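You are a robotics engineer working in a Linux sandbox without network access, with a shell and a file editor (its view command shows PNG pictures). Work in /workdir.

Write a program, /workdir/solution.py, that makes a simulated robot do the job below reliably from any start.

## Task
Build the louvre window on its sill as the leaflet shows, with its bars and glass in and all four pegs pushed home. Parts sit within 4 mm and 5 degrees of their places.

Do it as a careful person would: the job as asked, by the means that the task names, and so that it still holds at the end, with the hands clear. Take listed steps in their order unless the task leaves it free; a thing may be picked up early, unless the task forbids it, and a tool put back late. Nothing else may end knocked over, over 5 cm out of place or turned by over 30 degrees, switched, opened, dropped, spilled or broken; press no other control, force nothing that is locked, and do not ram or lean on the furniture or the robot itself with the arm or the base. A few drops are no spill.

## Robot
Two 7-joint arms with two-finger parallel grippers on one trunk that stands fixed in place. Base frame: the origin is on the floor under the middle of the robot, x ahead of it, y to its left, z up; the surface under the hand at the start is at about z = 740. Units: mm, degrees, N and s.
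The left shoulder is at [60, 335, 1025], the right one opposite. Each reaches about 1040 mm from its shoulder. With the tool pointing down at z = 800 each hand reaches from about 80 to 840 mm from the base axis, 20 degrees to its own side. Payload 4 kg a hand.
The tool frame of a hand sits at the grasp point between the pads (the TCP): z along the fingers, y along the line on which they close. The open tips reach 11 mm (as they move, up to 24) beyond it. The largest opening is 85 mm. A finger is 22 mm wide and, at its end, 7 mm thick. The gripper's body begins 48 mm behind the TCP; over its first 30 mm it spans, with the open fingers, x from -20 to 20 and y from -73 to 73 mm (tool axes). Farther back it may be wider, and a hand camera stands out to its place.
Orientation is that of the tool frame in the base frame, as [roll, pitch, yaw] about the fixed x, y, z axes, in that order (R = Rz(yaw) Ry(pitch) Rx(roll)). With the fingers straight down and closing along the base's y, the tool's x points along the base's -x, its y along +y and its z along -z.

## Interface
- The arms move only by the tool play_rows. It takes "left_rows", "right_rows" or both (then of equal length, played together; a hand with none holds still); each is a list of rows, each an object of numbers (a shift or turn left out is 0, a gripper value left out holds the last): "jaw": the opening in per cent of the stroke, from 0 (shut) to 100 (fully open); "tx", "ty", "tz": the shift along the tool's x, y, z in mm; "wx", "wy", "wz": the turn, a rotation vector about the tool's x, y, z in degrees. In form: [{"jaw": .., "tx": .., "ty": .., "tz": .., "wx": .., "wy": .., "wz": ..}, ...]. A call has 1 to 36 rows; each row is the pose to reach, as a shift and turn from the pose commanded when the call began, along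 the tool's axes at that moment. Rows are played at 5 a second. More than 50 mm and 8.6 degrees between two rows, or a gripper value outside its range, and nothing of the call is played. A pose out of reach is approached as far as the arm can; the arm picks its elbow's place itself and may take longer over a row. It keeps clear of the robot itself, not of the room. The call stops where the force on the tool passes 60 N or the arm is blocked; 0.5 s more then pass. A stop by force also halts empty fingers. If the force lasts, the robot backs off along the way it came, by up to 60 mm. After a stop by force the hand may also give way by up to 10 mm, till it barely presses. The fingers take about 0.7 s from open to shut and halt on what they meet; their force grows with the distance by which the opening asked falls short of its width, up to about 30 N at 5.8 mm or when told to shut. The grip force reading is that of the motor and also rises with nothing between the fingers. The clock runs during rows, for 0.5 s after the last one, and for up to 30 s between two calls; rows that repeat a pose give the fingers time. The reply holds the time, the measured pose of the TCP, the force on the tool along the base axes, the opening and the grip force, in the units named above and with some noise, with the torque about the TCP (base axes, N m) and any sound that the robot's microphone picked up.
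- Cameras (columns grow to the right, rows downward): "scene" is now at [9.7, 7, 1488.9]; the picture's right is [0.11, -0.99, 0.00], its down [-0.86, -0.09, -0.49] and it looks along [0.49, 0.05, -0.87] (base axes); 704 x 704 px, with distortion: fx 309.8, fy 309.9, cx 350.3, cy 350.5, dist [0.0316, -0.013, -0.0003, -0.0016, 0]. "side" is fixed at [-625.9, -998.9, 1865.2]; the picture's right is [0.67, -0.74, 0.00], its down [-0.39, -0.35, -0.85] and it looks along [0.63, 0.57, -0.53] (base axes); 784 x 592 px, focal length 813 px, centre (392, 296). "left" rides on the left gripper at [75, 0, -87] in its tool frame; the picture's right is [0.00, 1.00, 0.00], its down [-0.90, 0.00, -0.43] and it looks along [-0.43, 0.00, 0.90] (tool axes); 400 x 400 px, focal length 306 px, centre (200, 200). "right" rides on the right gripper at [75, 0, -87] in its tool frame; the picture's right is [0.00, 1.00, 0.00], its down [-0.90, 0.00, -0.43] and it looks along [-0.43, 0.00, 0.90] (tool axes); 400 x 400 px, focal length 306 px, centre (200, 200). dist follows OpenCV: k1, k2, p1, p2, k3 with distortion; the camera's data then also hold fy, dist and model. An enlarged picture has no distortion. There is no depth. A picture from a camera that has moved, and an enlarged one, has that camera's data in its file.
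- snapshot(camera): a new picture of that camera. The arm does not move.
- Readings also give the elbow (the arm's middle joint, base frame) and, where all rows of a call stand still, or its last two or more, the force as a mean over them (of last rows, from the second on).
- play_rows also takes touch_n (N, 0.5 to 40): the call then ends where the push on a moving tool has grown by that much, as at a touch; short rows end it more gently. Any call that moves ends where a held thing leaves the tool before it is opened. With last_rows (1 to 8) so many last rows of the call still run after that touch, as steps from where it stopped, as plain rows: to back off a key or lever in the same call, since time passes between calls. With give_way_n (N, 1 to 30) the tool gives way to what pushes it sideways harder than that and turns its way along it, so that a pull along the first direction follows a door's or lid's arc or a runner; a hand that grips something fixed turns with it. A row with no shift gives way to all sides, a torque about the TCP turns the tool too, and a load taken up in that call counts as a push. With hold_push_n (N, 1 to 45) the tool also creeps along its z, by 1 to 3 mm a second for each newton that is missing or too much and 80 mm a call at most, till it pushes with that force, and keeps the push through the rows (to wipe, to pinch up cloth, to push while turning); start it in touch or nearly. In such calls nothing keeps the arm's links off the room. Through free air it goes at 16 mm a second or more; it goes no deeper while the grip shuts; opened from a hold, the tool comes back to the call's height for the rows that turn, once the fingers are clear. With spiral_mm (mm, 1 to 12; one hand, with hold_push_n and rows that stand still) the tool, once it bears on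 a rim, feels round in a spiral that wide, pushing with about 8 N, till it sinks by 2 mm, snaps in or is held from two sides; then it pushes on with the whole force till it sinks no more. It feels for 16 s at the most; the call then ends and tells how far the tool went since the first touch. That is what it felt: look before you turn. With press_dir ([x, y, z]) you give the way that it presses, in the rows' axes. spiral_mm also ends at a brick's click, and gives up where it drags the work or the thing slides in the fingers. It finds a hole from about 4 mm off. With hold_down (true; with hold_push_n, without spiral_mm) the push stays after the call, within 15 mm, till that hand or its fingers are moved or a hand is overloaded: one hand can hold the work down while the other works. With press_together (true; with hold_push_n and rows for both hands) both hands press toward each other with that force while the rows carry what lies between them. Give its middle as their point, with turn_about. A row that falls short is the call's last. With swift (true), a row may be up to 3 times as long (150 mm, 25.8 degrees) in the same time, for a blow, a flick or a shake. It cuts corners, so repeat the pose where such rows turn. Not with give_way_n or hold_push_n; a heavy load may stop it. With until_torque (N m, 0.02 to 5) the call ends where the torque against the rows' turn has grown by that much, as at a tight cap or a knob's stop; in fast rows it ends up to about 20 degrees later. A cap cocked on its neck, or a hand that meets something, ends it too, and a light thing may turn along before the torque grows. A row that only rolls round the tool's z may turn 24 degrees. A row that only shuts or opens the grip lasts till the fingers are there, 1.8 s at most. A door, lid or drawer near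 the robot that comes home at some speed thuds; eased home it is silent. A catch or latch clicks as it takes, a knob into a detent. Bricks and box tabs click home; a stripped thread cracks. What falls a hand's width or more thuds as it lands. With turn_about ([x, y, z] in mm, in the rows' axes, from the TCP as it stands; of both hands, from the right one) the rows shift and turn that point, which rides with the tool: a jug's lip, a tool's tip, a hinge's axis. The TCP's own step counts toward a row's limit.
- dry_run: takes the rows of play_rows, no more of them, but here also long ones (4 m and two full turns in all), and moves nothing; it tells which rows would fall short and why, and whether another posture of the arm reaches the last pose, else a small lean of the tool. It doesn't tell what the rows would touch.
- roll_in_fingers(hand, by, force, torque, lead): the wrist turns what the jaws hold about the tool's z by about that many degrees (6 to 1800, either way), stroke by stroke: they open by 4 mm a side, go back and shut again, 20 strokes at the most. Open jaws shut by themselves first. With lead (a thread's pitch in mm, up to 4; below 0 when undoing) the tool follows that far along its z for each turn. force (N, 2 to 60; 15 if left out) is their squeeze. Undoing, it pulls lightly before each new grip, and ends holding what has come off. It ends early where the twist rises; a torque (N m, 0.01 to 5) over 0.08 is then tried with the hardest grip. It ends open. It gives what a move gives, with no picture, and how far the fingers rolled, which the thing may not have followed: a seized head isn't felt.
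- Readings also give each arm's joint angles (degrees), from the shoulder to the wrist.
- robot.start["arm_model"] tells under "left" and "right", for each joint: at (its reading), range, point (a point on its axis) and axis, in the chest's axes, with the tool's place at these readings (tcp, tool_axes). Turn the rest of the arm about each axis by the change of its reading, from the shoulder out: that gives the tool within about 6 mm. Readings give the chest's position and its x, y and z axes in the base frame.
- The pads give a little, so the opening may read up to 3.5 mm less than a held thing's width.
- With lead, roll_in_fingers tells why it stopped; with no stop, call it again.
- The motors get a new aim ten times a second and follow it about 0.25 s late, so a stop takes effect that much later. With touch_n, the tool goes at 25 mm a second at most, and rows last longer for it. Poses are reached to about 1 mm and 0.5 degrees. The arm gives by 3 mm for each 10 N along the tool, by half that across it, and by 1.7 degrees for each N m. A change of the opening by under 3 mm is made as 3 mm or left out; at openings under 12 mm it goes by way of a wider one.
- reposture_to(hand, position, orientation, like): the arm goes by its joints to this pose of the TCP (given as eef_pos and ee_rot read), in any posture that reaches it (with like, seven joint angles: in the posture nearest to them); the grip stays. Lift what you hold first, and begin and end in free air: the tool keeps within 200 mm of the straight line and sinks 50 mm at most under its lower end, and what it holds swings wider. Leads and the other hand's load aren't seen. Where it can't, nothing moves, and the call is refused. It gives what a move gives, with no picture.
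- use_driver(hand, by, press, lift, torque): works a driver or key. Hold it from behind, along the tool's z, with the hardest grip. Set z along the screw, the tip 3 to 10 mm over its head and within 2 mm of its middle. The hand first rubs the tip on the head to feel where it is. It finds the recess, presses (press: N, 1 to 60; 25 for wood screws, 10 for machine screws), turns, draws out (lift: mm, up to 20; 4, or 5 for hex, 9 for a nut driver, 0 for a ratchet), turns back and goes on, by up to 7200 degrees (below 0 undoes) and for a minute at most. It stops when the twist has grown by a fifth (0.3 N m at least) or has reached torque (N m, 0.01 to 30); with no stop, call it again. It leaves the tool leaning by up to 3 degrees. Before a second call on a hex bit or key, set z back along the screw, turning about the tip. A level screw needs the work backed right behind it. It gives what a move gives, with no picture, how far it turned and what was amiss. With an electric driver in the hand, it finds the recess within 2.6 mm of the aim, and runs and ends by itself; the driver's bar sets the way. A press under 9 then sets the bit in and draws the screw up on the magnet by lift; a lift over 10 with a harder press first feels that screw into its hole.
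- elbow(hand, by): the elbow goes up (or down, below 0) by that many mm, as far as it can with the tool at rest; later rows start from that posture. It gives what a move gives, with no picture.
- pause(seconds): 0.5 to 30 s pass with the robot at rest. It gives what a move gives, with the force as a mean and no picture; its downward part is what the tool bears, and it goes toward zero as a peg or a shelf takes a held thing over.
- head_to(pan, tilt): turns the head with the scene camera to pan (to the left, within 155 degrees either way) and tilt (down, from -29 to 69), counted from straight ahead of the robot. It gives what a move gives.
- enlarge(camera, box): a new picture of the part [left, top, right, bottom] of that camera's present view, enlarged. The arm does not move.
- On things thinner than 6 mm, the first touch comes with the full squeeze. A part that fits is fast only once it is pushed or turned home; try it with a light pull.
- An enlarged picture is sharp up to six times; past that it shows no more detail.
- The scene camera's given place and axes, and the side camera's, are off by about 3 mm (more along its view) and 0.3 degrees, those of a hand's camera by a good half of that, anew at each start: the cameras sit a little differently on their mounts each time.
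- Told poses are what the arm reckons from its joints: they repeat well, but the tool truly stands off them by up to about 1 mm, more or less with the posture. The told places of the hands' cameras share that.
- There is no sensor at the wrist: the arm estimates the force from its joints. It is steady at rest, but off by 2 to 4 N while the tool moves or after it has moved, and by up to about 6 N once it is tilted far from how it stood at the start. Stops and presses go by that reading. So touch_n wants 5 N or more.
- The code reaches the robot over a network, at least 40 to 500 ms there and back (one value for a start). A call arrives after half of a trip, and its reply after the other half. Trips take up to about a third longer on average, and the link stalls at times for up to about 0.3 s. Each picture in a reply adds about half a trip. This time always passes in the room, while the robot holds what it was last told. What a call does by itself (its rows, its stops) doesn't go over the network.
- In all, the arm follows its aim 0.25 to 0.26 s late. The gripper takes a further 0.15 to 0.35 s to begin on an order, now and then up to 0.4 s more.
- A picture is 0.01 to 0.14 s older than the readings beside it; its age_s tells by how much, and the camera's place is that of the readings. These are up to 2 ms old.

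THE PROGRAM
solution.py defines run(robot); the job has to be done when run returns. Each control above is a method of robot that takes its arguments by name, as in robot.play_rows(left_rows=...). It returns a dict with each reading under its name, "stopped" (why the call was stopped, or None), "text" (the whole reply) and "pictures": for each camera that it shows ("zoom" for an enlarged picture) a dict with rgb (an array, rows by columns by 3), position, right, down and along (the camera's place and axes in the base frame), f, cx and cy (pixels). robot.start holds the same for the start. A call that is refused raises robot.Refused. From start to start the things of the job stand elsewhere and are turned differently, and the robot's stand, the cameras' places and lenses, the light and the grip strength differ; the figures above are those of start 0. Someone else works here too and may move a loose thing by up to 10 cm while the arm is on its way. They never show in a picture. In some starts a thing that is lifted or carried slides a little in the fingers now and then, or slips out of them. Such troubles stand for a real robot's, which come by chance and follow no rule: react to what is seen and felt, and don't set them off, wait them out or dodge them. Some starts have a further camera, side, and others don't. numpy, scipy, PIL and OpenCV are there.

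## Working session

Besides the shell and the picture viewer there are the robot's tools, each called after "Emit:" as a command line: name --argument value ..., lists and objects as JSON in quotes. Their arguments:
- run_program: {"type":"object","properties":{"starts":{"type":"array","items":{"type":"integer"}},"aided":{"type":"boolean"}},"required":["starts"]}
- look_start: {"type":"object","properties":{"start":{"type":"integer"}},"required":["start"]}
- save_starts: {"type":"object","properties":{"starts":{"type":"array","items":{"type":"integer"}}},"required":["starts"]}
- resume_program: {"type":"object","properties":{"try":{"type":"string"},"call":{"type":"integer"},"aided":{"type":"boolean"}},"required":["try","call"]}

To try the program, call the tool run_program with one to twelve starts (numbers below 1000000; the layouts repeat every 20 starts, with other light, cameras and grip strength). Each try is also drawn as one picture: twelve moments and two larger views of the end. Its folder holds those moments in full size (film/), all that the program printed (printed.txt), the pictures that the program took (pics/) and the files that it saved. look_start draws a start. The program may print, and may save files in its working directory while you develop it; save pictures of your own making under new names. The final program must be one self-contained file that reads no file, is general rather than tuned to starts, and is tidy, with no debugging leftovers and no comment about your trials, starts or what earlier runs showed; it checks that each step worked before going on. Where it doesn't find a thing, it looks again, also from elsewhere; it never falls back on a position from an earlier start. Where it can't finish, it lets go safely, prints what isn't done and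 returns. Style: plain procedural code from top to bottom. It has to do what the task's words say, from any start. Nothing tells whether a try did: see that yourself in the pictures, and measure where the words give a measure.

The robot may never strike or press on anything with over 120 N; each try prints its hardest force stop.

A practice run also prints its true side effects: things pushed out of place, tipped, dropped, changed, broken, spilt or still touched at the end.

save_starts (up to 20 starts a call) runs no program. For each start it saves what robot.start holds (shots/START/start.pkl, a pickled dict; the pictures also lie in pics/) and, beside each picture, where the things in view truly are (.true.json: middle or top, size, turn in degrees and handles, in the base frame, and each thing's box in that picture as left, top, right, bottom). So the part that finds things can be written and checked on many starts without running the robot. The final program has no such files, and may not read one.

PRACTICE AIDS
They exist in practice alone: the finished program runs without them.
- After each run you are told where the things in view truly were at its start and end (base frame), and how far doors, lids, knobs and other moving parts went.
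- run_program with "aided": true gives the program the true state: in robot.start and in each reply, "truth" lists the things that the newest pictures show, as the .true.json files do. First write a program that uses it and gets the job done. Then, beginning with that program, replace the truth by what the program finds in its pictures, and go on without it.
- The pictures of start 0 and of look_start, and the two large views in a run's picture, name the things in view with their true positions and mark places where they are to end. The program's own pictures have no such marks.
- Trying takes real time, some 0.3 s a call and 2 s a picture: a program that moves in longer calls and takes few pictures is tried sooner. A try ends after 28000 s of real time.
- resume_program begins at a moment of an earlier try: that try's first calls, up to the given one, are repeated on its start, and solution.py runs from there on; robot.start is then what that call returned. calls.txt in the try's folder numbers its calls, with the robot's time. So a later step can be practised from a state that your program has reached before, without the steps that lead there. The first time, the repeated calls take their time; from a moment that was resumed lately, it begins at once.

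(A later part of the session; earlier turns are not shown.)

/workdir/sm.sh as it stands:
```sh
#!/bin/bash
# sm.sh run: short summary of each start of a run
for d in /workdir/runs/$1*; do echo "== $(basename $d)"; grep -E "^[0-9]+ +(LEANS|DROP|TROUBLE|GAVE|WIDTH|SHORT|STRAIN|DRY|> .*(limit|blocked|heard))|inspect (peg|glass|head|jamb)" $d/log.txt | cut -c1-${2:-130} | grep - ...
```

Emit:
run_program --starts '[100,101,102,103,104,105,106,107]'

```text
start 100: the program ran to its end; ended at 1630 s after 682 calls; force stops 0; side effects: vent peg1 on the floor; picture: runs/071_start100/film.png
truly, at the start (base frame, mm): window sill middle [533.0, 62.0, 760.0], turned -93.0 degrees; left jamb middle [460.0, 317.0, 885.0], turned -95.0 degrees; right jamb middle [581.0, 319.0, 885.0], turned -95.0 degrees; burglar bar middle [413.0, -220.0, 875.0], turned -87.0 degrees; burglar bar middle [456.0, -213.0, 875.0], turned -87.0 degrees; burglar bar middle [497.0, -215.0, 875.0], turned -87.0 degrees; burglar bar middle [539.0, -208.0, 875.0], turned -87.0 degrees; burglar bar middle [581.0, -210.0, 875.0], turned -87.0 degrees; glass blade middle [579.0, 511.0, 788.0], turned 15.0 degrees; glass blade middle [589.0, 476.0, 788.0], turned 15.0 degrees; glass blade middle [598.0, 441.0, 788.0], turned 15.0 degrees; head rail middle [393.0, 63.0, 756.0], turned -90.0 degrees; frame peg middle [627.0, -328.0, 763.0], turned -115.0 degrees; frame peg middle [613.0, -356.0, 763.0], turned -115.0 degrees; frame peg middle [600.0, -385.0, 763.0], turned -115.0 degrees; frame peg middle [586.0, -414.0, 763.0], turned -115.0 degrees
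truly, at the end (base frame, mm): window sill middle [535.0, 62.0, 760.0], turned -93.0 degrees; left jamb middle [509.0, 196.0, 885.0], turned -93.0 degrees; right jamb middle [495.0, -69.0, 885.0], turned -93.0 degrees; burglar bar middle [527.0, 150.0, 877.0], turned -79.0 degrees; burglar bar middle [525.0, 106.0, 877.0], turned -80.0 degrees; burglar bar middle [522.0, 62.0, 877.0], turned -77.0 degrees; burglar bar middle [520.0, 19.0, 877.0], turned -85.0 degrees; burglar bar middle [517.0, -26.0, 877.0], turned -84.0 degrees; glass blade middle [490.0, 65.0, 951.0], turned -93.0 degrees; glass blade middle [490.0, 64.0, 885.0], turned -93.0 degrees; glass blade middle [490.0, 63.0, 819.0], turned -93.0 degrees; head rail middle [502.0, 63.0, 1006.0], turned -93.0 degrees; frame peg middle [627.0, -327.0, 763.0], turned -116.0 degrees; frame peg middle [-6.0, 211.0, 55.0], turned 32.0 degrees; frame peg middle [483.0, -75.0, 765.0], turned -93.0 degrees; frame peg middle [498.0, 203.0, 765.0], turned -94.0 degrees
Stopping, as cannot find the peg.
Not in place: peg, peg.

start 101: the program ran to its end; ended at 1320 s after 647 calls; force stops 0; side effects: none; picture: runs/071_start101/film.png
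truly, at the start (base frame, mm): window sill middle [602.0, 60.0, 760.0], turned -92.0 degrees; left jamb middle [464.0, 300.0, 885.0], turned -87.0 degrees; right jamb middle [583.0, 319.0, 885.0], turned -87.0 degrees; burglar bar middle [372.0, -192.0, 875.0], turned -99.0 degrees; burglar bar middle [415.0, -193.0, 875.0], turned -99.0 degrees; burglar bar middle [455.0, -205.0, 875.0], turned -99.0 degrees; burglar bar middle [498.0, -206.0, 875.0], turned -99.0 degrees; burglar bar middle [537.0, -217.0, 875.0], turned -99.0 degrees; glass blade middle [488.0, 497.0, 788.0], turned -14.0 degrees; glass blade middle [479.0, 463.0, 788.0], turned -14.0 degrees; glass blade middle [470.0, 428.0, 788.0], turned -14.0 degrees; head rail middle [443.0, 63.0, 756.0], turned -79.0 degrees; frame peg middle [421.0, -322.0, 763.0], turned -117.0 degrees; frame peg middle [407.0, -350.0, 763.0], turned -117.0 degrees; frame peg middle [393.0, -379.0, 763.0], turned -117.0 degrees; frame peg middle [378.0, -407.0, 763.0], turned -117.0 degrees
truly, at the end (base frame, mm): window sill middle [557.0, 74.0, 760.0], turned -83.0 degrees; left jamb middle [507.0, 202.0, 885.0], turned -83.0 degrees; right jamb middle [539.0, -61.0, 885.0], turned -83.0 degrees; burglar bar middle [533.0, 160.0, 877.0], turned -75.0 degrees; burglar bar middle [538.0, 116.0, 877.0], turned -74.0 degrees; burglar bar middle [543.0, 72.0, 877.0], turned -74.0 degrees; burglar bar middle [549.0, 29.0, 877.0], turned -74.0 degrees; burglar bar middle [554.0, -15.0, 877.0], turned -74.0 degrees; glass blade middle [511.0, 68.0, 951.0], turned -83.0 degrees; glass blade middle [511.0, 68.0, 885.0], turned -83.0 degrees; glass blade middle [511.0, 70.0, 819.0], turned -83.0 degrees; head rail middle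 [524.0, 71.0, 1006.0], turned -83.0 degrees; frame peg middle [477.0, 204.0, 764.0], turned -76.0 degrees; frame peg middle [528.0, -69.0, 764.0], turned -83.0 degrees; frame peg middle [495.0, 207.0, 1004.0], turned -83.0 degrees; frame peg middle [529.0, -68.0, 1004.0], turned -83.0 degrees
Trouble: the peg or its place is not to be seen where it should be.
The window is built.

start 102: the program ran to its end; ended at 1213 s after 671 calls; force stops 0; side effects: none; picture: runs/071_start102/film.png
truly, at the start (base frame, mm): window sill middle [553.0, 41.0, 760.0], turned -85.0 degrees; left jamb middle [520.0, 292.0, 885.0], turned -79.0 degrees; right jamb middle [636.0, 327.0, 885.0], turned -79.0 degrees; burglar bar middle [484.0, -208.0, 875.0], turned -92.0 degrees; burglar bar middle [527.0, -204.0, 875.0], turned -92.0 degrees; burglar bar middle [568.0, -211.0, 875.0], turned -92.0 degrees; burglar bar middle [610.0, -207.0, 875.0], turned -92.0 degrees; burglar bar middle [651.0, -214.0, 875.0], turned -92.0 degrees; glass blade middle [625.0, 514.0, 788.0], turned 13.0 degrees; glass blade middle [633.0, 479.0, 788.0], turned 13.0 degrees; glass blade middle [641.0, 443.0, 788.0], turned 13.0 degrees; head rail middle [384.0, 75.0, 756.0], turned -99.0 degrees; frame peg middle [501.0, -340.0, 763.0], turned -66.0 degrees; frame peg middle [515.0, -369.0, 763.0], turned -66.0 degrees; frame peg middle [528.0, -398.0, 763.0], turned -66.0 degrees; frame peg middle [541.0, -427.0, 763.0], turned -66.0 degrees
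truly, at the end (base frame, mm): window sill middle [556.0, 42.0, 760.0], turned -84.0 degrees; left jamb middle [510.0, 171.0, 885.0], turned -84.0 degrees; right jamb middle [536.0, -93.0, 885.0], turned -84.0 degrees; burglar bar middle [535.0, 129.0, 877.0], turned -75.0 degrees; burglar bar middle [539.0, 84.0, 877.0], turned -76.0 degrees; burglar bar middle [543.0, 41.0, 877.0], turned -77.0 degrees; burglar bar middle [547.0, -3.0, 877.0], turned -78.0 degrees; burglar bar middle [552.0, -47.0, 877.0], turned -82.0 degrees; glass blade middle [511.0, 38.0, 951.0], turned 96.0 degrees; glass blade middle [511.0, 36.0, 885.0], turned -84.0 degrees; glass blade middle [511.0, 37.0, 819.0], turned -84.0 degrees; head rail middle [524.0, 39.0, 1006.0], turned -84.0 degrees; frame peg middle [526.0, -100.0, 1004.0], turned -86.0 degrees; frame peg middle [498.0, 177.0, 1004.0], turned -85.0 degrees; frame peg middle [525.0, -100.0, 765.0], turned -85.0 degrees; frame peg middle [498.0, 176.0, 765.0], turned -85.0 degrees
Trouble: the glass blade slipped out of the fingers.
The window is built.

start 103: the program ran to its end; ended at 1086 s after 614 calls; force stops 0; side effects: none; picture: runs/071_start103/film.png
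truly, at the start (base frame, mm): window sill middle [591.0, 38.0, 760.0], turned -87.0 degrees; left jamb middle [511.0, 289.0, 885.0], turned -81.0 degrees; right jamb middle [627.0, 320.0, 885.0], turned -81.0 degrees; burglar bar middle [436.0, -212.0, 875.0], turned -90.0 degrees; burglar bar middle [479.0, -207.0, 875.0], turned -90.0 degrees; burglar bar middle [520.0, -212.0, 875.0], turned -90.0 degrees; burglar bar middle [563.0, -207.0, 875.0], turned -90.0 degrees; burglar bar middle [604.0, -212.0, 875.0], turned -90.0 degrees; glass blade middle [559.0, 524.0, 788.0], turned -1.0 degrees; glass blade middle [558.0, 488.0, 788.0], turned -1.0 degrees; glass blade middle [557.0, 452.0, 788.0], turned -1.0 degrees; head rail middle [372.0, 63.0, 756.0], turned -87.0 degrees; frame peg middle [464.0, -300.0, 763.0], turned -70.0 degrees; frame peg middle [476.0, -330.0, 763.0], turned -70.0 degrees; frame peg middle [487.0, -360.0, 763.0], turned -70.0 degrees; frame peg middle [498.0, -390.0, 763.0], turned -70.0 degrees
truly, at the end (base frame, mm): window sill middle [594.0, 39.0, 760.0], turned -87.0 degrees; left jamb middle [553.0, 170.0, 885.0], turned -87.0 degrees; right jamb middle [567.0, -94.0, 885.0], turned -87.0 degrees; burglar bar middle [576.0, 127.0, 877.0], turned -78.0 degrees; burglar bar middle [578.0, 82.0, 877.0], turned -78.0 degrees; burglar bar middle [581.0, 39.0, 877.0], turned -80.0 degrees; burglar bar middle [583.0, -5.0, 877.0], turned -79.0 degrees; burglar bar middle [585.0, -49.0, 877.0], turned -81.0 degrees; glass blade middle [548.0, 36.0, 951.0], turned -87.0 degrees; glass blade middle [548.0, 38.0, 885.0], turned -87.0 degrees; glass blade middle [548.0, 37.0, 819.0], turned -87.0 degrees; head rail middle [561.0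, 39.0, 1006.0], turned -87.0 degrees; frame peg middle [557.0, -100.0, 1005.0], turned -87.0 degrees; frame peg middle [541.0, 176.0, 1005.0], turned -87.0 degrees; frame peg middle [556.0, -102.0, 765.0], turned -87.0 degrees; frame peg middle [541.0, 176.0, 765.0], turned -87.0 degrees
The window is built.

start 104: the program ran to its end; ended at 1412 s after 634 calls; force stops 0; side effects: none; picture: runs/071_start104/film.png
truly, at the start (base frame, mm): window sill middle [567.0, 55.0, 760.0], turned -82.0 degrees; left jamb middle [469.0, 319.0, 885.0], turned -91.0 degrees; right jamb middle [589.0, 330.0, 885.0], turned -91.0 degrees; burglar bar middle [378.0, -223.0, 875.0], turned -90.0 degrees; burglar bar middle [421.0, -218.0, 875.0], turned -90.0 degrees; burglar bar middle [462.0, -223.0, 875.0], turned -90.0 degrees; burglar bar middle [505.0, -217.0, 875.0], turned -90.0 degrees; burglar bar middle [546.0, -222.0, 875.0], turned -90.0 degrees; glass blade middle [535.0, 483.0, 788.0], turned 3.0 degrees; glass blade middle [537.0, 447.0, 788.0], turned 3.0 degrees; glass blade middle [539.0, 411.0, 788.0], turned 3.0 degrees; head rail middle [405.0, 76.0, 756.0], turned -95.0 degrees; frame peg middle [624.0, -244.0, 763.0], turned -89.0 degrees; frame peg middle [625.0, -276.0, 763.0], turned -89.0 degrees; frame peg middle [626.0, -308.0, 763.0], turned -89.0 degrees; frame peg middle [627.0, -340.0, 763.0], turned -89.0 degrees
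truly, at the end (base frame, mm): window sill middle [572.0, 56.0, 760.0], turned -82.0 degrees; left jamb middle [519.0, 182.0, 885.0], turned -81.0 degrees; right jamb middle [558.0, -80.0, 885.0], turned -81.0 degrees; burglar bar middle [546.0, 141.0, 877.0], turned -73.0 degrees; burglar bar middle [552.0, 97.0, 877.0], turned -73.0 degrees; burglar bar middle [559.0, 54.0, 877.0], turned -73.0 degrees; burglar bar middle [565.0, 11.0, 877.0], turned -76.0 degrees; burglar bar middle [572.0, -33.0, 877.0], turned -78.0 degrees; glass blade middle [527.0, 49.0, 951.0], turned -82.0 degrees; glass blade middle [527.0, 49.0, 885.0], turned -82.0 degrees; glass blade middle [527.0, 49.0, 819.0], turned -82.0 degrees; head rail middle [539.0, 52.0, 1006.0], turned -81.0 degrees; frame peg middle [548.0, -87.0, 1004.0], turned -82.0 degrees; frame peg middle [506.0, 188.0, 1005.0], turned -83.0 degrees; frame peg middle [547.0, -88.0, 765.0], turned -83.0 degrees; frame peg middle [507.0, 186.0, 765.0], turned -82.0 degrees
The window is built.

start 105: the program ran to its end; ended at 1219 s after 658 calls; force stops 0; side effects: none; picture: runs/071_start105/film.png
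truly, at the start (base frame, mm): window sill middle [527.0, 60.0, 760.0], turned -91.0 degrees; left jamb middle [446.0, 320.0, 885.0], turned -88.0 degrees; right jamb middle [566.0, 337.0, 885.0], turned -88.0 degrees; burglar bar middle [465.0, -203.0, 875.0], turned -97.0 degrees; burglar bar middle [508.0, -202.0, 875.0], turned -97.0 degrees; burglar bar middle [549.0, -212.0, 875.0], turned -97.0 degrees; burglar bar middle [592.0, -212.0, 875.0], turned -97.0 degrees; burglar bar middle [632.0, -222.0, 875.0], turned -97.0 degrees; glass blade middle [566.0, 496.0, 788.0], turned -5.0 degrees; glass blade middle [563.0, 460.0, 788.0], turned -5.0 degrees; glass blade middle [560.0, 424.0, 788.0], turned -5.0 degrees; head rail middle [373.0, 46.0, 756.0], turned -90.0 degrees; frame peg middle [644.0, -307.0, 763.0], turned -106.0 degrees; frame peg middle [636.0, -337.0, 763.0], turned -106.0 degrees; frame peg middle [627.0, -368.0, 763.0], turned -106.0 degrees; frame peg middle [618.0, -399.0, 763.0], turned -106.0 degrees
truly, at the end (base frame, mm): window sill middle [530.0, 61.0, 760.0], turned -90.0 degrees; left jamb middle [497.0, 194.0, 885.0], turned -90.0 degrees; right jamb middle [497.0, -71.0, 885.0], turned -90.0 degrees; burglar bar middle [517.0, 149.0, 877.0], turned -77.0 degrees; burglar bar middle [517.0, 105.0, 877.0], turned -78.0 degrees; burglar bar middle [517.0, 61.0, 877.0], turned -80.0 degrees; burglar bar middle [517.0, 17.0, 877.0], turned -81.0 degrees; burglar bar middle [517.0, -27.0, 877.0], turned -81.0 degrees; glass blade middle [485.0, 63.0, 951.0], turned -90.0 degrees; glass blade middle [485.0, 61.0, 885.0], turned -90.0 degrees; glass blade middle [485.0, 62.0, 819.0], turned -90.0 degrees; head rail middle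 [498.0, 62.0, 1006.0], turned -90.0 degrees; frame peg middle [486.0, -77.0, 1004.0], turned -90.0 degrees; frame peg middle [486.0, 201.0, 1005.0], turned -90.0 degrees; frame peg middle [485.0, -77.0, 765.0], turned -90.0 degrees; frame peg middle [485.0, 201.0, 765.0], turned -90.0 degrees
The window is built.

start 106: the program ran to its end; ended at 1151 s after 665 calls; force stops 0; side effects: none; picture: runs/071_start106/film.png
truly, at the start (base frame, mm): window sill middle [592.0, 39.0, 760.0], turned -92.0 degrees; left jamb middle [459.0, 322.0, 885.0], turned -93.0 degrees; right jamb middle [580.0, 328.0, 885.0], turned -93.0 degrees; burglar bar middle [455.0, -211.0, 875.0], turned -89.0 degrees; burglar bar middle [497.0, -204.0, 875.0], turned -89.0 degrees; burglar bar middle [539.0, -209.0, 875.0], turned -89.0 degrees; burglar bar middle [581.0, -202.0, 875.0], turned -89.0 degrees; burglar bar middle [622.0, -207.0, 875.0], turned -89.0 degrees; glass blade middle [518.0, 525.0, 788.0], turned 22.0 degrees; glass blade middle [531.0, 491.0, 788.0], turned 22.0 degrees; glass blade middle [544.0, 458.0, 788.0], turned 22.0 degrees; head rail middle [371.0, 36.0, 756.0], turned -91.0 degrees; frame peg middle [540.0, -300.0, 763.0], turned -95.0 degrees; frame peg middle [537.0, -332.0, 763.0], turned -95.0 degrees; frame peg middle [534.0, -364.0, 763.0], turned -95.0 degrees; frame peg middle [531.0, -396.0, 763.0], turned -95.0 degrees
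truly, at the end (base frame, mm): window sill middle [590.0, 41.0, 760.0], turned -95.0 degrees; left jamb middle [568.0, 176.0, 885.0], turned -95.0 degrees; right jamb middle [546.0, -88.0, 885.0], turned -95.0 degrees; burglar bar middle [584.0, 130.0, 877.0], turned -87.0 degrees; burglar bar middle [581.0, 86.0, 877.0], turned -86.0 degrees; burglar bar middle [577.0, 42.0, 877.0], turned -86.0 degrees; burglar bar middle [573.0, -2.0, 877.0], turned -86.0 degrees; burglar bar middle [570.0, -46.0, 877.0], turned -86.0 degrees; glass blade middle [545.0, 44.0, 951.0], turned -95.0 degrees; glass blade middle [545.0, 45.0, 885.0], turned -95.0 degrees; glass blade middle [545.0, 45.0, 819.0], turned -95.0 degrees; head rail middle [558.0, 45.0, 1006.0], turned -95.0 degrees; frame peg middle [535.0, -93.0, 1005.0], turned -95.0 degrees; frame peg middle [556.0, 183.0, 1004.0], turned -95.0 degrees; frame peg middle [534.0, -94.0, 765.0], turned -94.0 degrees; frame peg middle [557.0, 183.0, 766.0], turned -95.0 degrees
The window is built.

start 107: the program ran to its end; ended at 1316 s after 609 calls; force stops 0; side effects: none; picture: runs/071_start107/film.png
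truly, at the start (base frame, mm): window sill middle [584.0, 48.0, 760.0], turned -91.0 degrees; left jamb middle [468.0, 301.0, 885.0], turned -84.0 degrees; right jamb middle [586.0, 327.0, 885.0], turned -84.0 degrees; burglar bar middle [375.0, -210.0, 875.0], turned -86.0 degrees; burglar bar middle [418.0, -201.0, 875.0], turned -86.0 degrees; burglar bar middle [459.0, -203.0, 875.0], turned -86.0 degrees; burglar bar middle [501.0, -195.0, 875.0], turned -86.0 degrees; burglar bar middle [543.0, -197.0, 875.0], turned -86.0 degrees; glass blade middle [624.0, 503.0, 788.0], turned 21.0 degrees; glass blade middle [637.0, 470.0, 788.0], turned 21.0 degrees; glass blade middle [649.0, 436.0, 788.0], turned 21.0 degrees; head rail middle [366.0, 47.0, 756.0], turned -92.0 degrees; frame peg middle [421.0, -314.0, 763.0], turned -61.0 degrees; frame peg middle [437.0, -342.0, 763.0], turned -61.0 degrees; frame peg middle [452.0, -370.0, 763.0], turned -61.0 degrees; frame peg middle [468.0, -398.0, 763.0], turned -61.0 degrees
truly, at the end (base frame, mm): window sill middle [586.0, 48.0, 760.0], turned -91.0 degrees; left jamb middle [554.0, 181.0, 885.0], turned -90.0 degrees; right jamb middle [552.0, -84.0, 885.0], turned -90.0 degrees; burglar bar middle [574.0, 136.0, 877.0], turned -79.0 degrees; burglar bar middle [573.0, 92.0, 877.0], turned -81.0 degrees; burglar bar middle [573.0, 48.0, 877.0], turned -82.0 degrees; burglar bar middle [573.0, 4.0, 877.0], turned -82.0 degrees; burglar bar middle [572.0, -40.0, 877.0], turned -81.0 degrees; glass blade middle [541.0, 48.0, 951.0], turned -91.0 degrees; glass blade middle [541.0, 49.0, 885.0], turned -91.0 degrees; glass blade middle [541.0, 48.0, 819.0], turned -91.0 degrees; head rail middle [554.0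, 49.0, 1006.0], turned -90.0 degrees; frame peg middle [541.0, -90.0, 1004.0], turned -92.0 degrees; frame peg middle [542.0, 188.0, 1005.0], turned -92.0 degrees; frame peg middle [540.0, -90.0, 765.0], turned -90.0 degrees; frame peg middle [543.0, 187.0, 766.0], turned -91.0 degrees
The window is built.
```

```bash
cd /workdir; ./sm.sh 071 140 "inspect \(glass\|jamb\)"
```

```text
== 071_start100
246 inspect peg 246 [-38.4 0.3 0.3 -0.0 0.0 -0.2] [0.46 0.97] 1.00
247 inspect peg 247 [-38.4 0.4 0.3 -0.0 0.0 -0.1] [0.55 0.99] 1.00
292 inspect peg 292 [-0.5 0.2 -0.0 -0.0 -0.0 -0.2] [0.95] 1.00
331 inspect peg 331 [-38.2 0.7 0.3 0.0 0.0 -0.6] [0.67 1.00] 0.99
332 inspect peg 332 [-38.3 0.6 0.3 0.0 0.0 -0.5] [0.64 1.00] 0.99
372 inspect peg 372 [0.1 -0.2 0.0 0.0 0.0 0.1] [1.00] 1.00
438 LEANS [0.2 -0.4] [-0.4 -0.2] [0.2 -0.3] [-6.1 -6.7] [0.3 -0.2]
485 LEANS [5.7 0.6] [5.5 1.4] [5.3 0.7] [6.6 0.1] [6.9 3.2]
519 inspect head rail 519 [0.2 -0.8 -0.4 0.0 0.0 -0.0] [1.00] 0.99
561    > play_rows ('r', '[404.7 208.3 1016.8]', '[0.9 0.6 0.0]', 24.0)  heard: thud, thud, thud
567 inspect peg 567 [-19.7 -2.4 0.1 0.0 0.0 4.7] [0.45 0.17 0.27 0.40 0.47 0.34 0.32] 0.23
574 inspect peg 568 [-11.1 -1.5 0.1 0.0 0.0 3.6] [0.39 0.41 0.34 0.40 0.38 0.42 0.36] 0.00
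678 GAVE UP cannot find the peg
== 071_start101
40 STRAIN right [23.6]
41 STRAIN right [23.6]
53 STRAIN right [12.0]
54 SHORT right [2.1 -1.0 5.4 0.5 0.1 -0.2] [-122.9, -50.1, -141.2, 40.9, -20.3, 75.1, 157.1] 0
77 SHORT right [-0.9 -3.0 5.1 0.0 0.0 0.0] [-118.5, -47.8, -127.8, 51.6, -30.7, 72.1, 165.5] 0
229 SHORT right [-5.6 -3.8 1.9 -0.3 1.0 0.5] [39.8, 65.2, -47.8, 58.1, 60.4, 71.5, 92.4] 0
235 inspect peg 235 [-21.9 -2.4 -0.2 -0.0 -0.0 3.7] [0.53 0.56 0.67 0.93 0.96] 1.00
236 inspect peg 236 [-21.9 -2.4 -0.2 -0.0 -0.0 3.7] [0.52 0.52 0.64 0.93 0.96] 1.00
277 inspect peg 277 [-0.1 -0.4 -0.1 -0.0 -0.0 0.2] [0.98] 1.00
308 TROUBLE the peg or its place is not to be seen where it should be
344 inspect peg 344 [-6.8 -0.2 0.0 -0.0 0.0 -0.1] [0.67 0.26 0.32 0.39 0.58 0.73 0.98] 1.00
345 inspect peg 345 [-6.8 -0.2 0.0 -0.0 0.0 -0.1] [0.72 0.39 0.32 0.49 0.53 0.71 1.00] 1.00
376 inspect peg 376 [-0.2 0.1 -0.0 -0.0 -0.0 -0.1] [1.00] 1.00
439 LEANS [-6.4 3.1] [3.2 6.7] [3.6 6.7] [0.4 -0.0] [4.7 5.3]
490 LEANS [6.7 -0.2] [6.2 -0.4] [6.9 -1.9] [6.8 0.7] [5.8 -0.1]
519 inspect head rail 519 [-0.2 -0.7 -0.6 -0.1 -0.1 -0.0] [1.00] 0.99
553 inspect peg 553 [-4.7 0.4 -0.5 -0.0 -0.0 -0.3] [1.00] 1.00
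554 inspect peg 554 [-4.8 0.4 -0.5 -0.0 -0.0 -0.2] [1.00] 1.00
587 inspect peg 587 [-0.6 0.1 -0.1 -0.0 0.0 -0.0] [1.00] 1.00
620 inspect peg 620 [-5.5 0.3 -0.7 -0.0 -0.0 -0.2] [1.00] 1.00
621 inspect peg 621 [-5.5 0.3 -0.7 -0.0 -0.0 -0.2] [1.00] 1.00
647 inspect peg 647 [-0.6 0.4 -0.2 0.0 -0.0 -0.3] [1.00] 1.00
== 071_start102
53 SHORT right [0.8 -0.2 5.0 0.6 0.1 0.2] [28.4, 44.4, -49.2, 60.4, 51.1, 75.2, 122.2] 0
235 inspect peg 235 [-31.7 0.7 0.3 0.0 0.0 -0.5] [0.65 0.86 1.00] 1.00
236 inspect peg 236 [-31.7 0.7 0.3 0.0 0.0 -0.5] [0.58 0.80 0.98] 1.00
276 inspect peg 276 [-0.2 0.0 -0.0 0.0 0.0 0.0] [1.00] 1.00
315 inspect peg 315 [-37.8 1.1 -0.2 -0.0 -0.0 -1.3] [0.60 0.93 0.97] 0.99
316 inspect peg 316 [-38.4 1.2 0.3 -0.0 0.0 -1.4] [0.56 1.00] 0.99
356 inspect peg 356 [-0.4 0.6 -0.1 0.0 -0.0 -0.4] [1.00] 0.99
362 STRAIN left [30.6 0.0]
383 STRAIN left [30.4 0.0]
405 TROUBLE the glass blade slipped out of the fingers
445 STRAIN left [23.1 0.0]
465 LEANS [6.4 0.6] [6.7 -6.1] [6.4 0.5] [6.3 4.7] [6.3 -0.4]
488 LEANS [6.6 0.6] [6.7 0.1] [6.5 0.4] [6.2 -0.9] [6.1 -0.4]
497 STRAIN left [17.4 0.0]
519 inspect head rail 519 [0.5 -0.7 -0.5 -0.0 -0.0 0.0] [0.99] 0.98
557 inspect peg 557 [-38.4 0.5 0.4 -0.0 0.0 -0.2] [0.51 1.00] 1.00
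558 inspect peg 558 [-38.5 0.5 0.4 -0.0 0.0 -0.1] [0.58 1.00] 1.00
596 inspect peg 596 [-0.7 0.3 -0.1 -0.0 0.0 -0.2] [1.00] 1.00
632 inspect peg 632 [-39.6 1.0 0.2 -0.0 0.0 -1.0] [0.81 1.00] 1.00
633 inspect peg 633 [-39.6 1.0 0.2 -0.0 0.0 -1.0] [0.89 1.00] 1.00
671 inspect peg 671 [-0.8 0.8 -0.2 -0.0 -0.0 -0.7] [1.00] 1.00
== 071_start103
115 SHORT right [-1.6 -3.1 4.6 0.2 -0.5 0.5] [12.5, 36.5, -45.1, 72.1, 42.9, 66.9, 127.1] 0
137 SHORT right [-1.9 -2.3 4.3 0.2 -0.0 0.5] [7.7, 33.6, -43.5, 75.8, 39.2, 64.6, 130.0] 0
215 inspect peg 215 [-35.7 0.4 0.5 0.0 0.1 0.0] [0.79 1.00] 1.00
216 inspect peg 216 [-35.7 0.4 0.5 0.0 0.1 -0.0] [0.58 1.00] 1.00
258 inspect peg 258 [0.4 0.5 0.1 0.0 0.0 -0.3] [0.94 0.22 0.48 0.40 0.32 0.44 0.77] 1.00
297 inspect peg 297 [-29.1 0.2 -0.1 -0.0 -0.0 -0.5] [0.77 0.64 0.94 0.97] 0.99
298 inspect peg 298 [-29.6 0.3 0.4 -0.0 0.0 -0.4] [0.72 0.64 1.00] 0.99
334 inspect peg 334 [-0.3 0.1 -0.1 -0.0 -0.0 -0.0] [1.00] 0.99
402 LEANS [-0.8 0.8] [5.6 0.1] [5.3 -0.1] [5.3 6.6] [5.0 6.3]
438 LEANS [5.5 -0.9] [5.7 0.1] [5.3 -0.1] [5.6 -1.4] [5.3 -1.0]
467 inspect head rail 467 [1.2 -0.5 -0.5 -0.0 -0.1 0.1] [0.99] 0.98
504 inspect peg 504 [-39.3 0.1 0.3 -0.0 0.0 0.4] [0.51 1.00] 1.00
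505 inspect peg 505 [-39.3 0.1 0.3 -0.0 0.0 0.4] [0.47 1.00] 1.00
545 inspect peg 545 [-0.8 -0.1 -0.1 -0.0 -0.0 0.2] [1.00] 1.00
582 inspect peg 582 [-32.5 1.6 0.3 0.0 0.0 -1.8] [0.53 0.66 1.00] 1.00
583 inspect peg 583 [-32.5 1.6 0.2 0.0 0.0 -1.8] [0.56 0.62 1.00] 1.00
614 inspect peg 614 [-0.9 0.6 -0.2 0.0 -0.0 -0.4] [1.00] 1.00
== 071_start104
113 SHORT right [-1.7 -2.6 4.5 -0.0 -0.0 -0.0] [12.2, 36.3, -49.1, 74.3, 44.7, 66.8, 126.9] 0
229 inspect peg 229 [-38.0 -1.1 0.3 0.0 0.0 1.5] [0.58 0.99] 1.00
230 inspect peg 230 [-38.0 -1.1 0.3 0.0 0.0 1.2] [0.70 0.99] 1.00
271 inspect peg 271 [-0.2 -0.4 -0.1 0.0 -0.0 0.2] [1.00] 1.00
310 inspect peg 310 [-41.9 0.5 -0.0 0.0 -0.0 -0.6] [0.61 1.00] 0.99
311 inspect peg 311 [-42.0 0.6 -0.0 0.0 -0.0 -0.9] [0.72 1.00] 0.99
349 inspect peg 349 [-0.0 0.6 -0.1 -0.0 -0.0 -0.4] [1.00] 0.99
416 LEANS [6.6 -0.2] [6.3 6.3] [5.8 6.2] [5.6 1.8] [5.3 5.1]
455 LEANS [6.8 -0.2] [5.7 -0.5] [6.1 -1.0] [5.7 0.7] [5.7 -0.8]
483 inspect head rail 483 [0.1 -0.5 -0.6 0.0 -0.0 0.1] [1.00] 0.99
522 inspect peg 522 [-38.6 -0.4 0.4 -0.0 0.0 0.6] [0.69 1.00] 1.00
523 inspect peg 523 [-38.6 -0.4 0.4 -0.0 0.0 0.6] [0.59 1.00] 1.00
562 inspect peg 562 [-1.3 0.6 -0.1 -0.0 -0.0 -0.4] [1.00] 1.00
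577 STRAIN left [14.1]
599 inspect peg 599 [-39.4 1.3 0.3 -0.0 0.0 -1.7] [0.67 1.00] 1.00
600 inspect peg 600 [-39.4 1.3 0.3 -0.0 0.0 -1.7] [0.77 1.00] 1.00
605 STRAIN left [13.7]
634 inspect peg 634 [-0.7 0.7 -0.2 -0.0 -0.0 -0.5] [1.00] 1.00
== 071_start105
75 SHORT right [-4.1 -4.8 5.0 0.3 -0.5 0.5] [25.5, 41.4, -50.2, 65.8, 50.0, 74.6, 117.9] 0
96 SHORT right [-2.4 -3.5 5.1 0.0 -0.1 -0.0] [18.7, 37.8, -51.8, 73.2, 47.9, 71.3, 118.3] 0
118 SHORT right [-5.0 -5.0 6.5 0.1 -0.8 0.4] [13.1, 33.6, -51.0, 79.3, 44.8, 67.7, 119.2] 0
139 SHORT right [-2.5 -2.3 4.8 0.1 0.1 0.4] [7.9, 29.6, -49.7, 84.5, 41.1, 64.5, 121.0] 0
236 inspect peg 236 [-41.5 -0.1 0.0 -0.0 0.0 0.3] [0.74 1.00] 1.00
237 inspect peg 237 [-41.4 0.0 0.0 -0.0 0.0 0.1] [0.67 1.00] 1.00
284 inspect peg 284 [-0.4 0.2 -0.0 -0.0 -0.0 -0.1] [0.98] 1.00
322 inspect peg 322 [-41.6 0.4 0.0 0.0 0.0 -0.6] [0.74 1.00] 0.99
323 inspect peg 323 [-41.6 0.3 0.0 0.0 -0.0 -0.6] [0.61 1.00] 1.00
363 inspect peg 363 [0.2 0.4 -0.0 0.0 0.0 -0.1] [1.00] 0.99
427 LEANS [-0.0 -0.7] [0.0 -0.3] [0.2 -0.7] [0.2 -0.1] [-5.8 -6.8]
477 LEANS [6.1 -0.4] [6.4 -1.3] [6.9 -0.9] [7.3 -0.4] [7.6 0.9]
505 inspect head rail 505 [0.4 -0.5 -0.6 0.0 0.0 0.0] [1.00] 0.98
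544 inspect peg 544 [-35.8 -0.4 0.7 0.0 0.1 1.0] [0.78 1.00] 1.00
545 inspect peg 545 [-35.9 -0.5 0.7 0.0 0.1 1.1] [0.57 1.00] 1.00
585 inspect peg 585 [-0.6 0.2 -0.0 0.0 -0.0 -0.0] [1.00] 1.00
622 inspect peg 622 [-37.2 1.8 0.5 -0.0 0.1 -1.8] [0.58 1.00] 1.00
623 inspect peg 623 [-37.2 1.8 0.5 -0.0 0.1 -1.9] [0.69 1.00] 1.00
658 inspect peg 658 [-0.6 0.6 -0.1 -0.0 -0.0 -0.4] [1.00] 1.00
== 071_start106
52 SHORT right [1.9 0.4 4.6 0.4 0.4 -0.3] [30.4, 50.9, -50.1, 46.8, 55.3, 81.8, 124.4] 0
116 SHORT right [0.5 -1.3 4.9 0.0 -0.0 0.1] [13.4, 36.6, -44.9, 72.0, 43.5, 67.7, 124.0] 0
136 SHORT right [2.5 -0.6 5.2 -0.0 -0.0 -0.0] [9.8, 33.0, -42.0, 76.6, 39.6, 65.2, 126.2] 0
213 inspect peg 213 [-37.8 -0.1 0.4 -0.0 0.0 0.4] [0.74 0.99] 1.00
214 inspect peg 214 [-37.7 0.1 0.4 -0.0 0.0 0.2] [0.55 0.99] 1.00
251    > play_rows ('l', '[676.3 172.0 786.7]', '[0.8 0.5 0.4]', 0.0) ('r', '[508.4 179.0 774.9]', '[-1.3 -0.7 -1.6]', 0.0) stopped in row 2
256 inspect peg 256 [0.8 -0.3 0.0 0.0 -0.0 0.3] [1.00] 1.00
257 inspect peg 257 [1.0 -0.3 0.0 0.0 0.0 0.2] [1.00] 1.00
291 inspect peg 291 [0.8 -0.1 0.0 0.0 0.0 0.0] [1.00] 1.00
329 inspect peg 329 [-42.0 0.2 -0.0 0.0 -0.0 -0.1] [0.65 1.00] 1.00
330 inspect peg 330 [-42.0 0.3 -0.0 0.0 -0.0 -0.1] [0.60 1.00] 1.00
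370 inspect peg 370 [-0.3 -0.2 -0.0 0.0 -0.0 0.1] [1.00] 0.99
434 LEANS [1.2 1.0] [7.8 7.1] [7.6 6.9] [7.6 6.9] [7.4 6.8]
480 LEANS [-4.5 -2.6] [7.3 -2.2] [7.2 -1.3] [7.3 -0.0] [7.1 -0.8]
500 LEANS [7.0 0.3] [7.4 -0.6] [7.4 -1.3] [7.2 -0.1] [7.1 -0.8]
529 inspect head rail 529 [1.2 -0.0 -0.3 -0.1 -0.0 0.0] [1.00] 0.99
562 inspect peg 562 [-5.5 -0.1 -0.7 -0.0 -0.0 -0.0] [1.00] 1.00
563 inspect peg 563 [-5.5 -0.1 -0.7 0.0 -0.0 0.1] [1.00] 1.00
594 inspect peg 594 [-0.4 -0.7 -0.2 0.0 -0.0 0.3] [1.00] 1.00
632 inspect peg 632 [-35.8 0.4 0.8 -0.0 0.1 -0.5] [0.51 1.00] 1.00
633 inspect peg 633 [-35.9 0.4 0.8 -0.0 0.1 -0.5] [0.58 1.00] 1.00
665 inspect peg 665 [-0.4 -0.1 -0.1 -0.0 0.0 0.0] [1.00] 1.00
== 071_start107
210 inspect peg 210 [-41.6 -0.3 0.0 -0.0 0.0 0.5] [0.72 1.00] 1.00
211 inspect peg 211 [-41.6 -0.3 0.0 -0.0 0.0 0.3] [0.58 1.00] 1.00
252 inspect peg 252 [0.7 0.1 0.1 -0.0 0.0 -0.2] [1.00] 1.00
291 inspect peg 291 [-42.4 1.1 -0.1 -0.0 -0.0 -1.1] [0.61 1.00] 1.00
292 inspect peg 292 [-42.4 1.1 -0.1 -0.0 -0.0 -1.1] [0.73 1.00] 0.99
331 inspect peg 331 [0.3 0.5 -0.0 0.0 0.0 -0.3] [1.00] 0.99
337 STRAIN left [37.2 0.0]
358 STRAIN left [32.7 0.0]
379 STRAIN left [29.6 0.0]
397 LEANS [-0.5 0.1] [6.3 -0.0] [6.4 -0.1] [-0.3 0.3] [-3.4 6.6]
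425 LEANS [5.8 -0.0] [6.3 -0.0] [6.5 -0.1] [6.6 -0.1] [6.3 -1.0]
456 inspect head rail 456 [0.2 -0.3 -0.8 -0.0 -0.1 -0.0] [0.99] 0.99
495 inspect peg 495 [-39.3 -0.6 0.3 0.0 0.0 1.3] [0.63 0.99] 1.00
496 inspect peg 496 [-39.3 -0.5 0.3 0.0 0.0 1.3] [0.60 1.00] 1.00
535 inspect peg 535 [-1.0 0.2 -0.1 0.0 -0.0 -0.2] [1.00] 1.00
571 inspect peg 571 [-39.7 1.0 0.2 -0.0 0.0 -1.1] [0.64 1.00] 1.00
572 inspect peg 572 [-39.7 1.1 0.2 -0.0 0.0 -1.1] [0.72 1.00] 1.00
609 inspect peg 609 [-0.9 0.7 -0.2 -0.0 -0.0 -0.5] [1.00] 1.00
```

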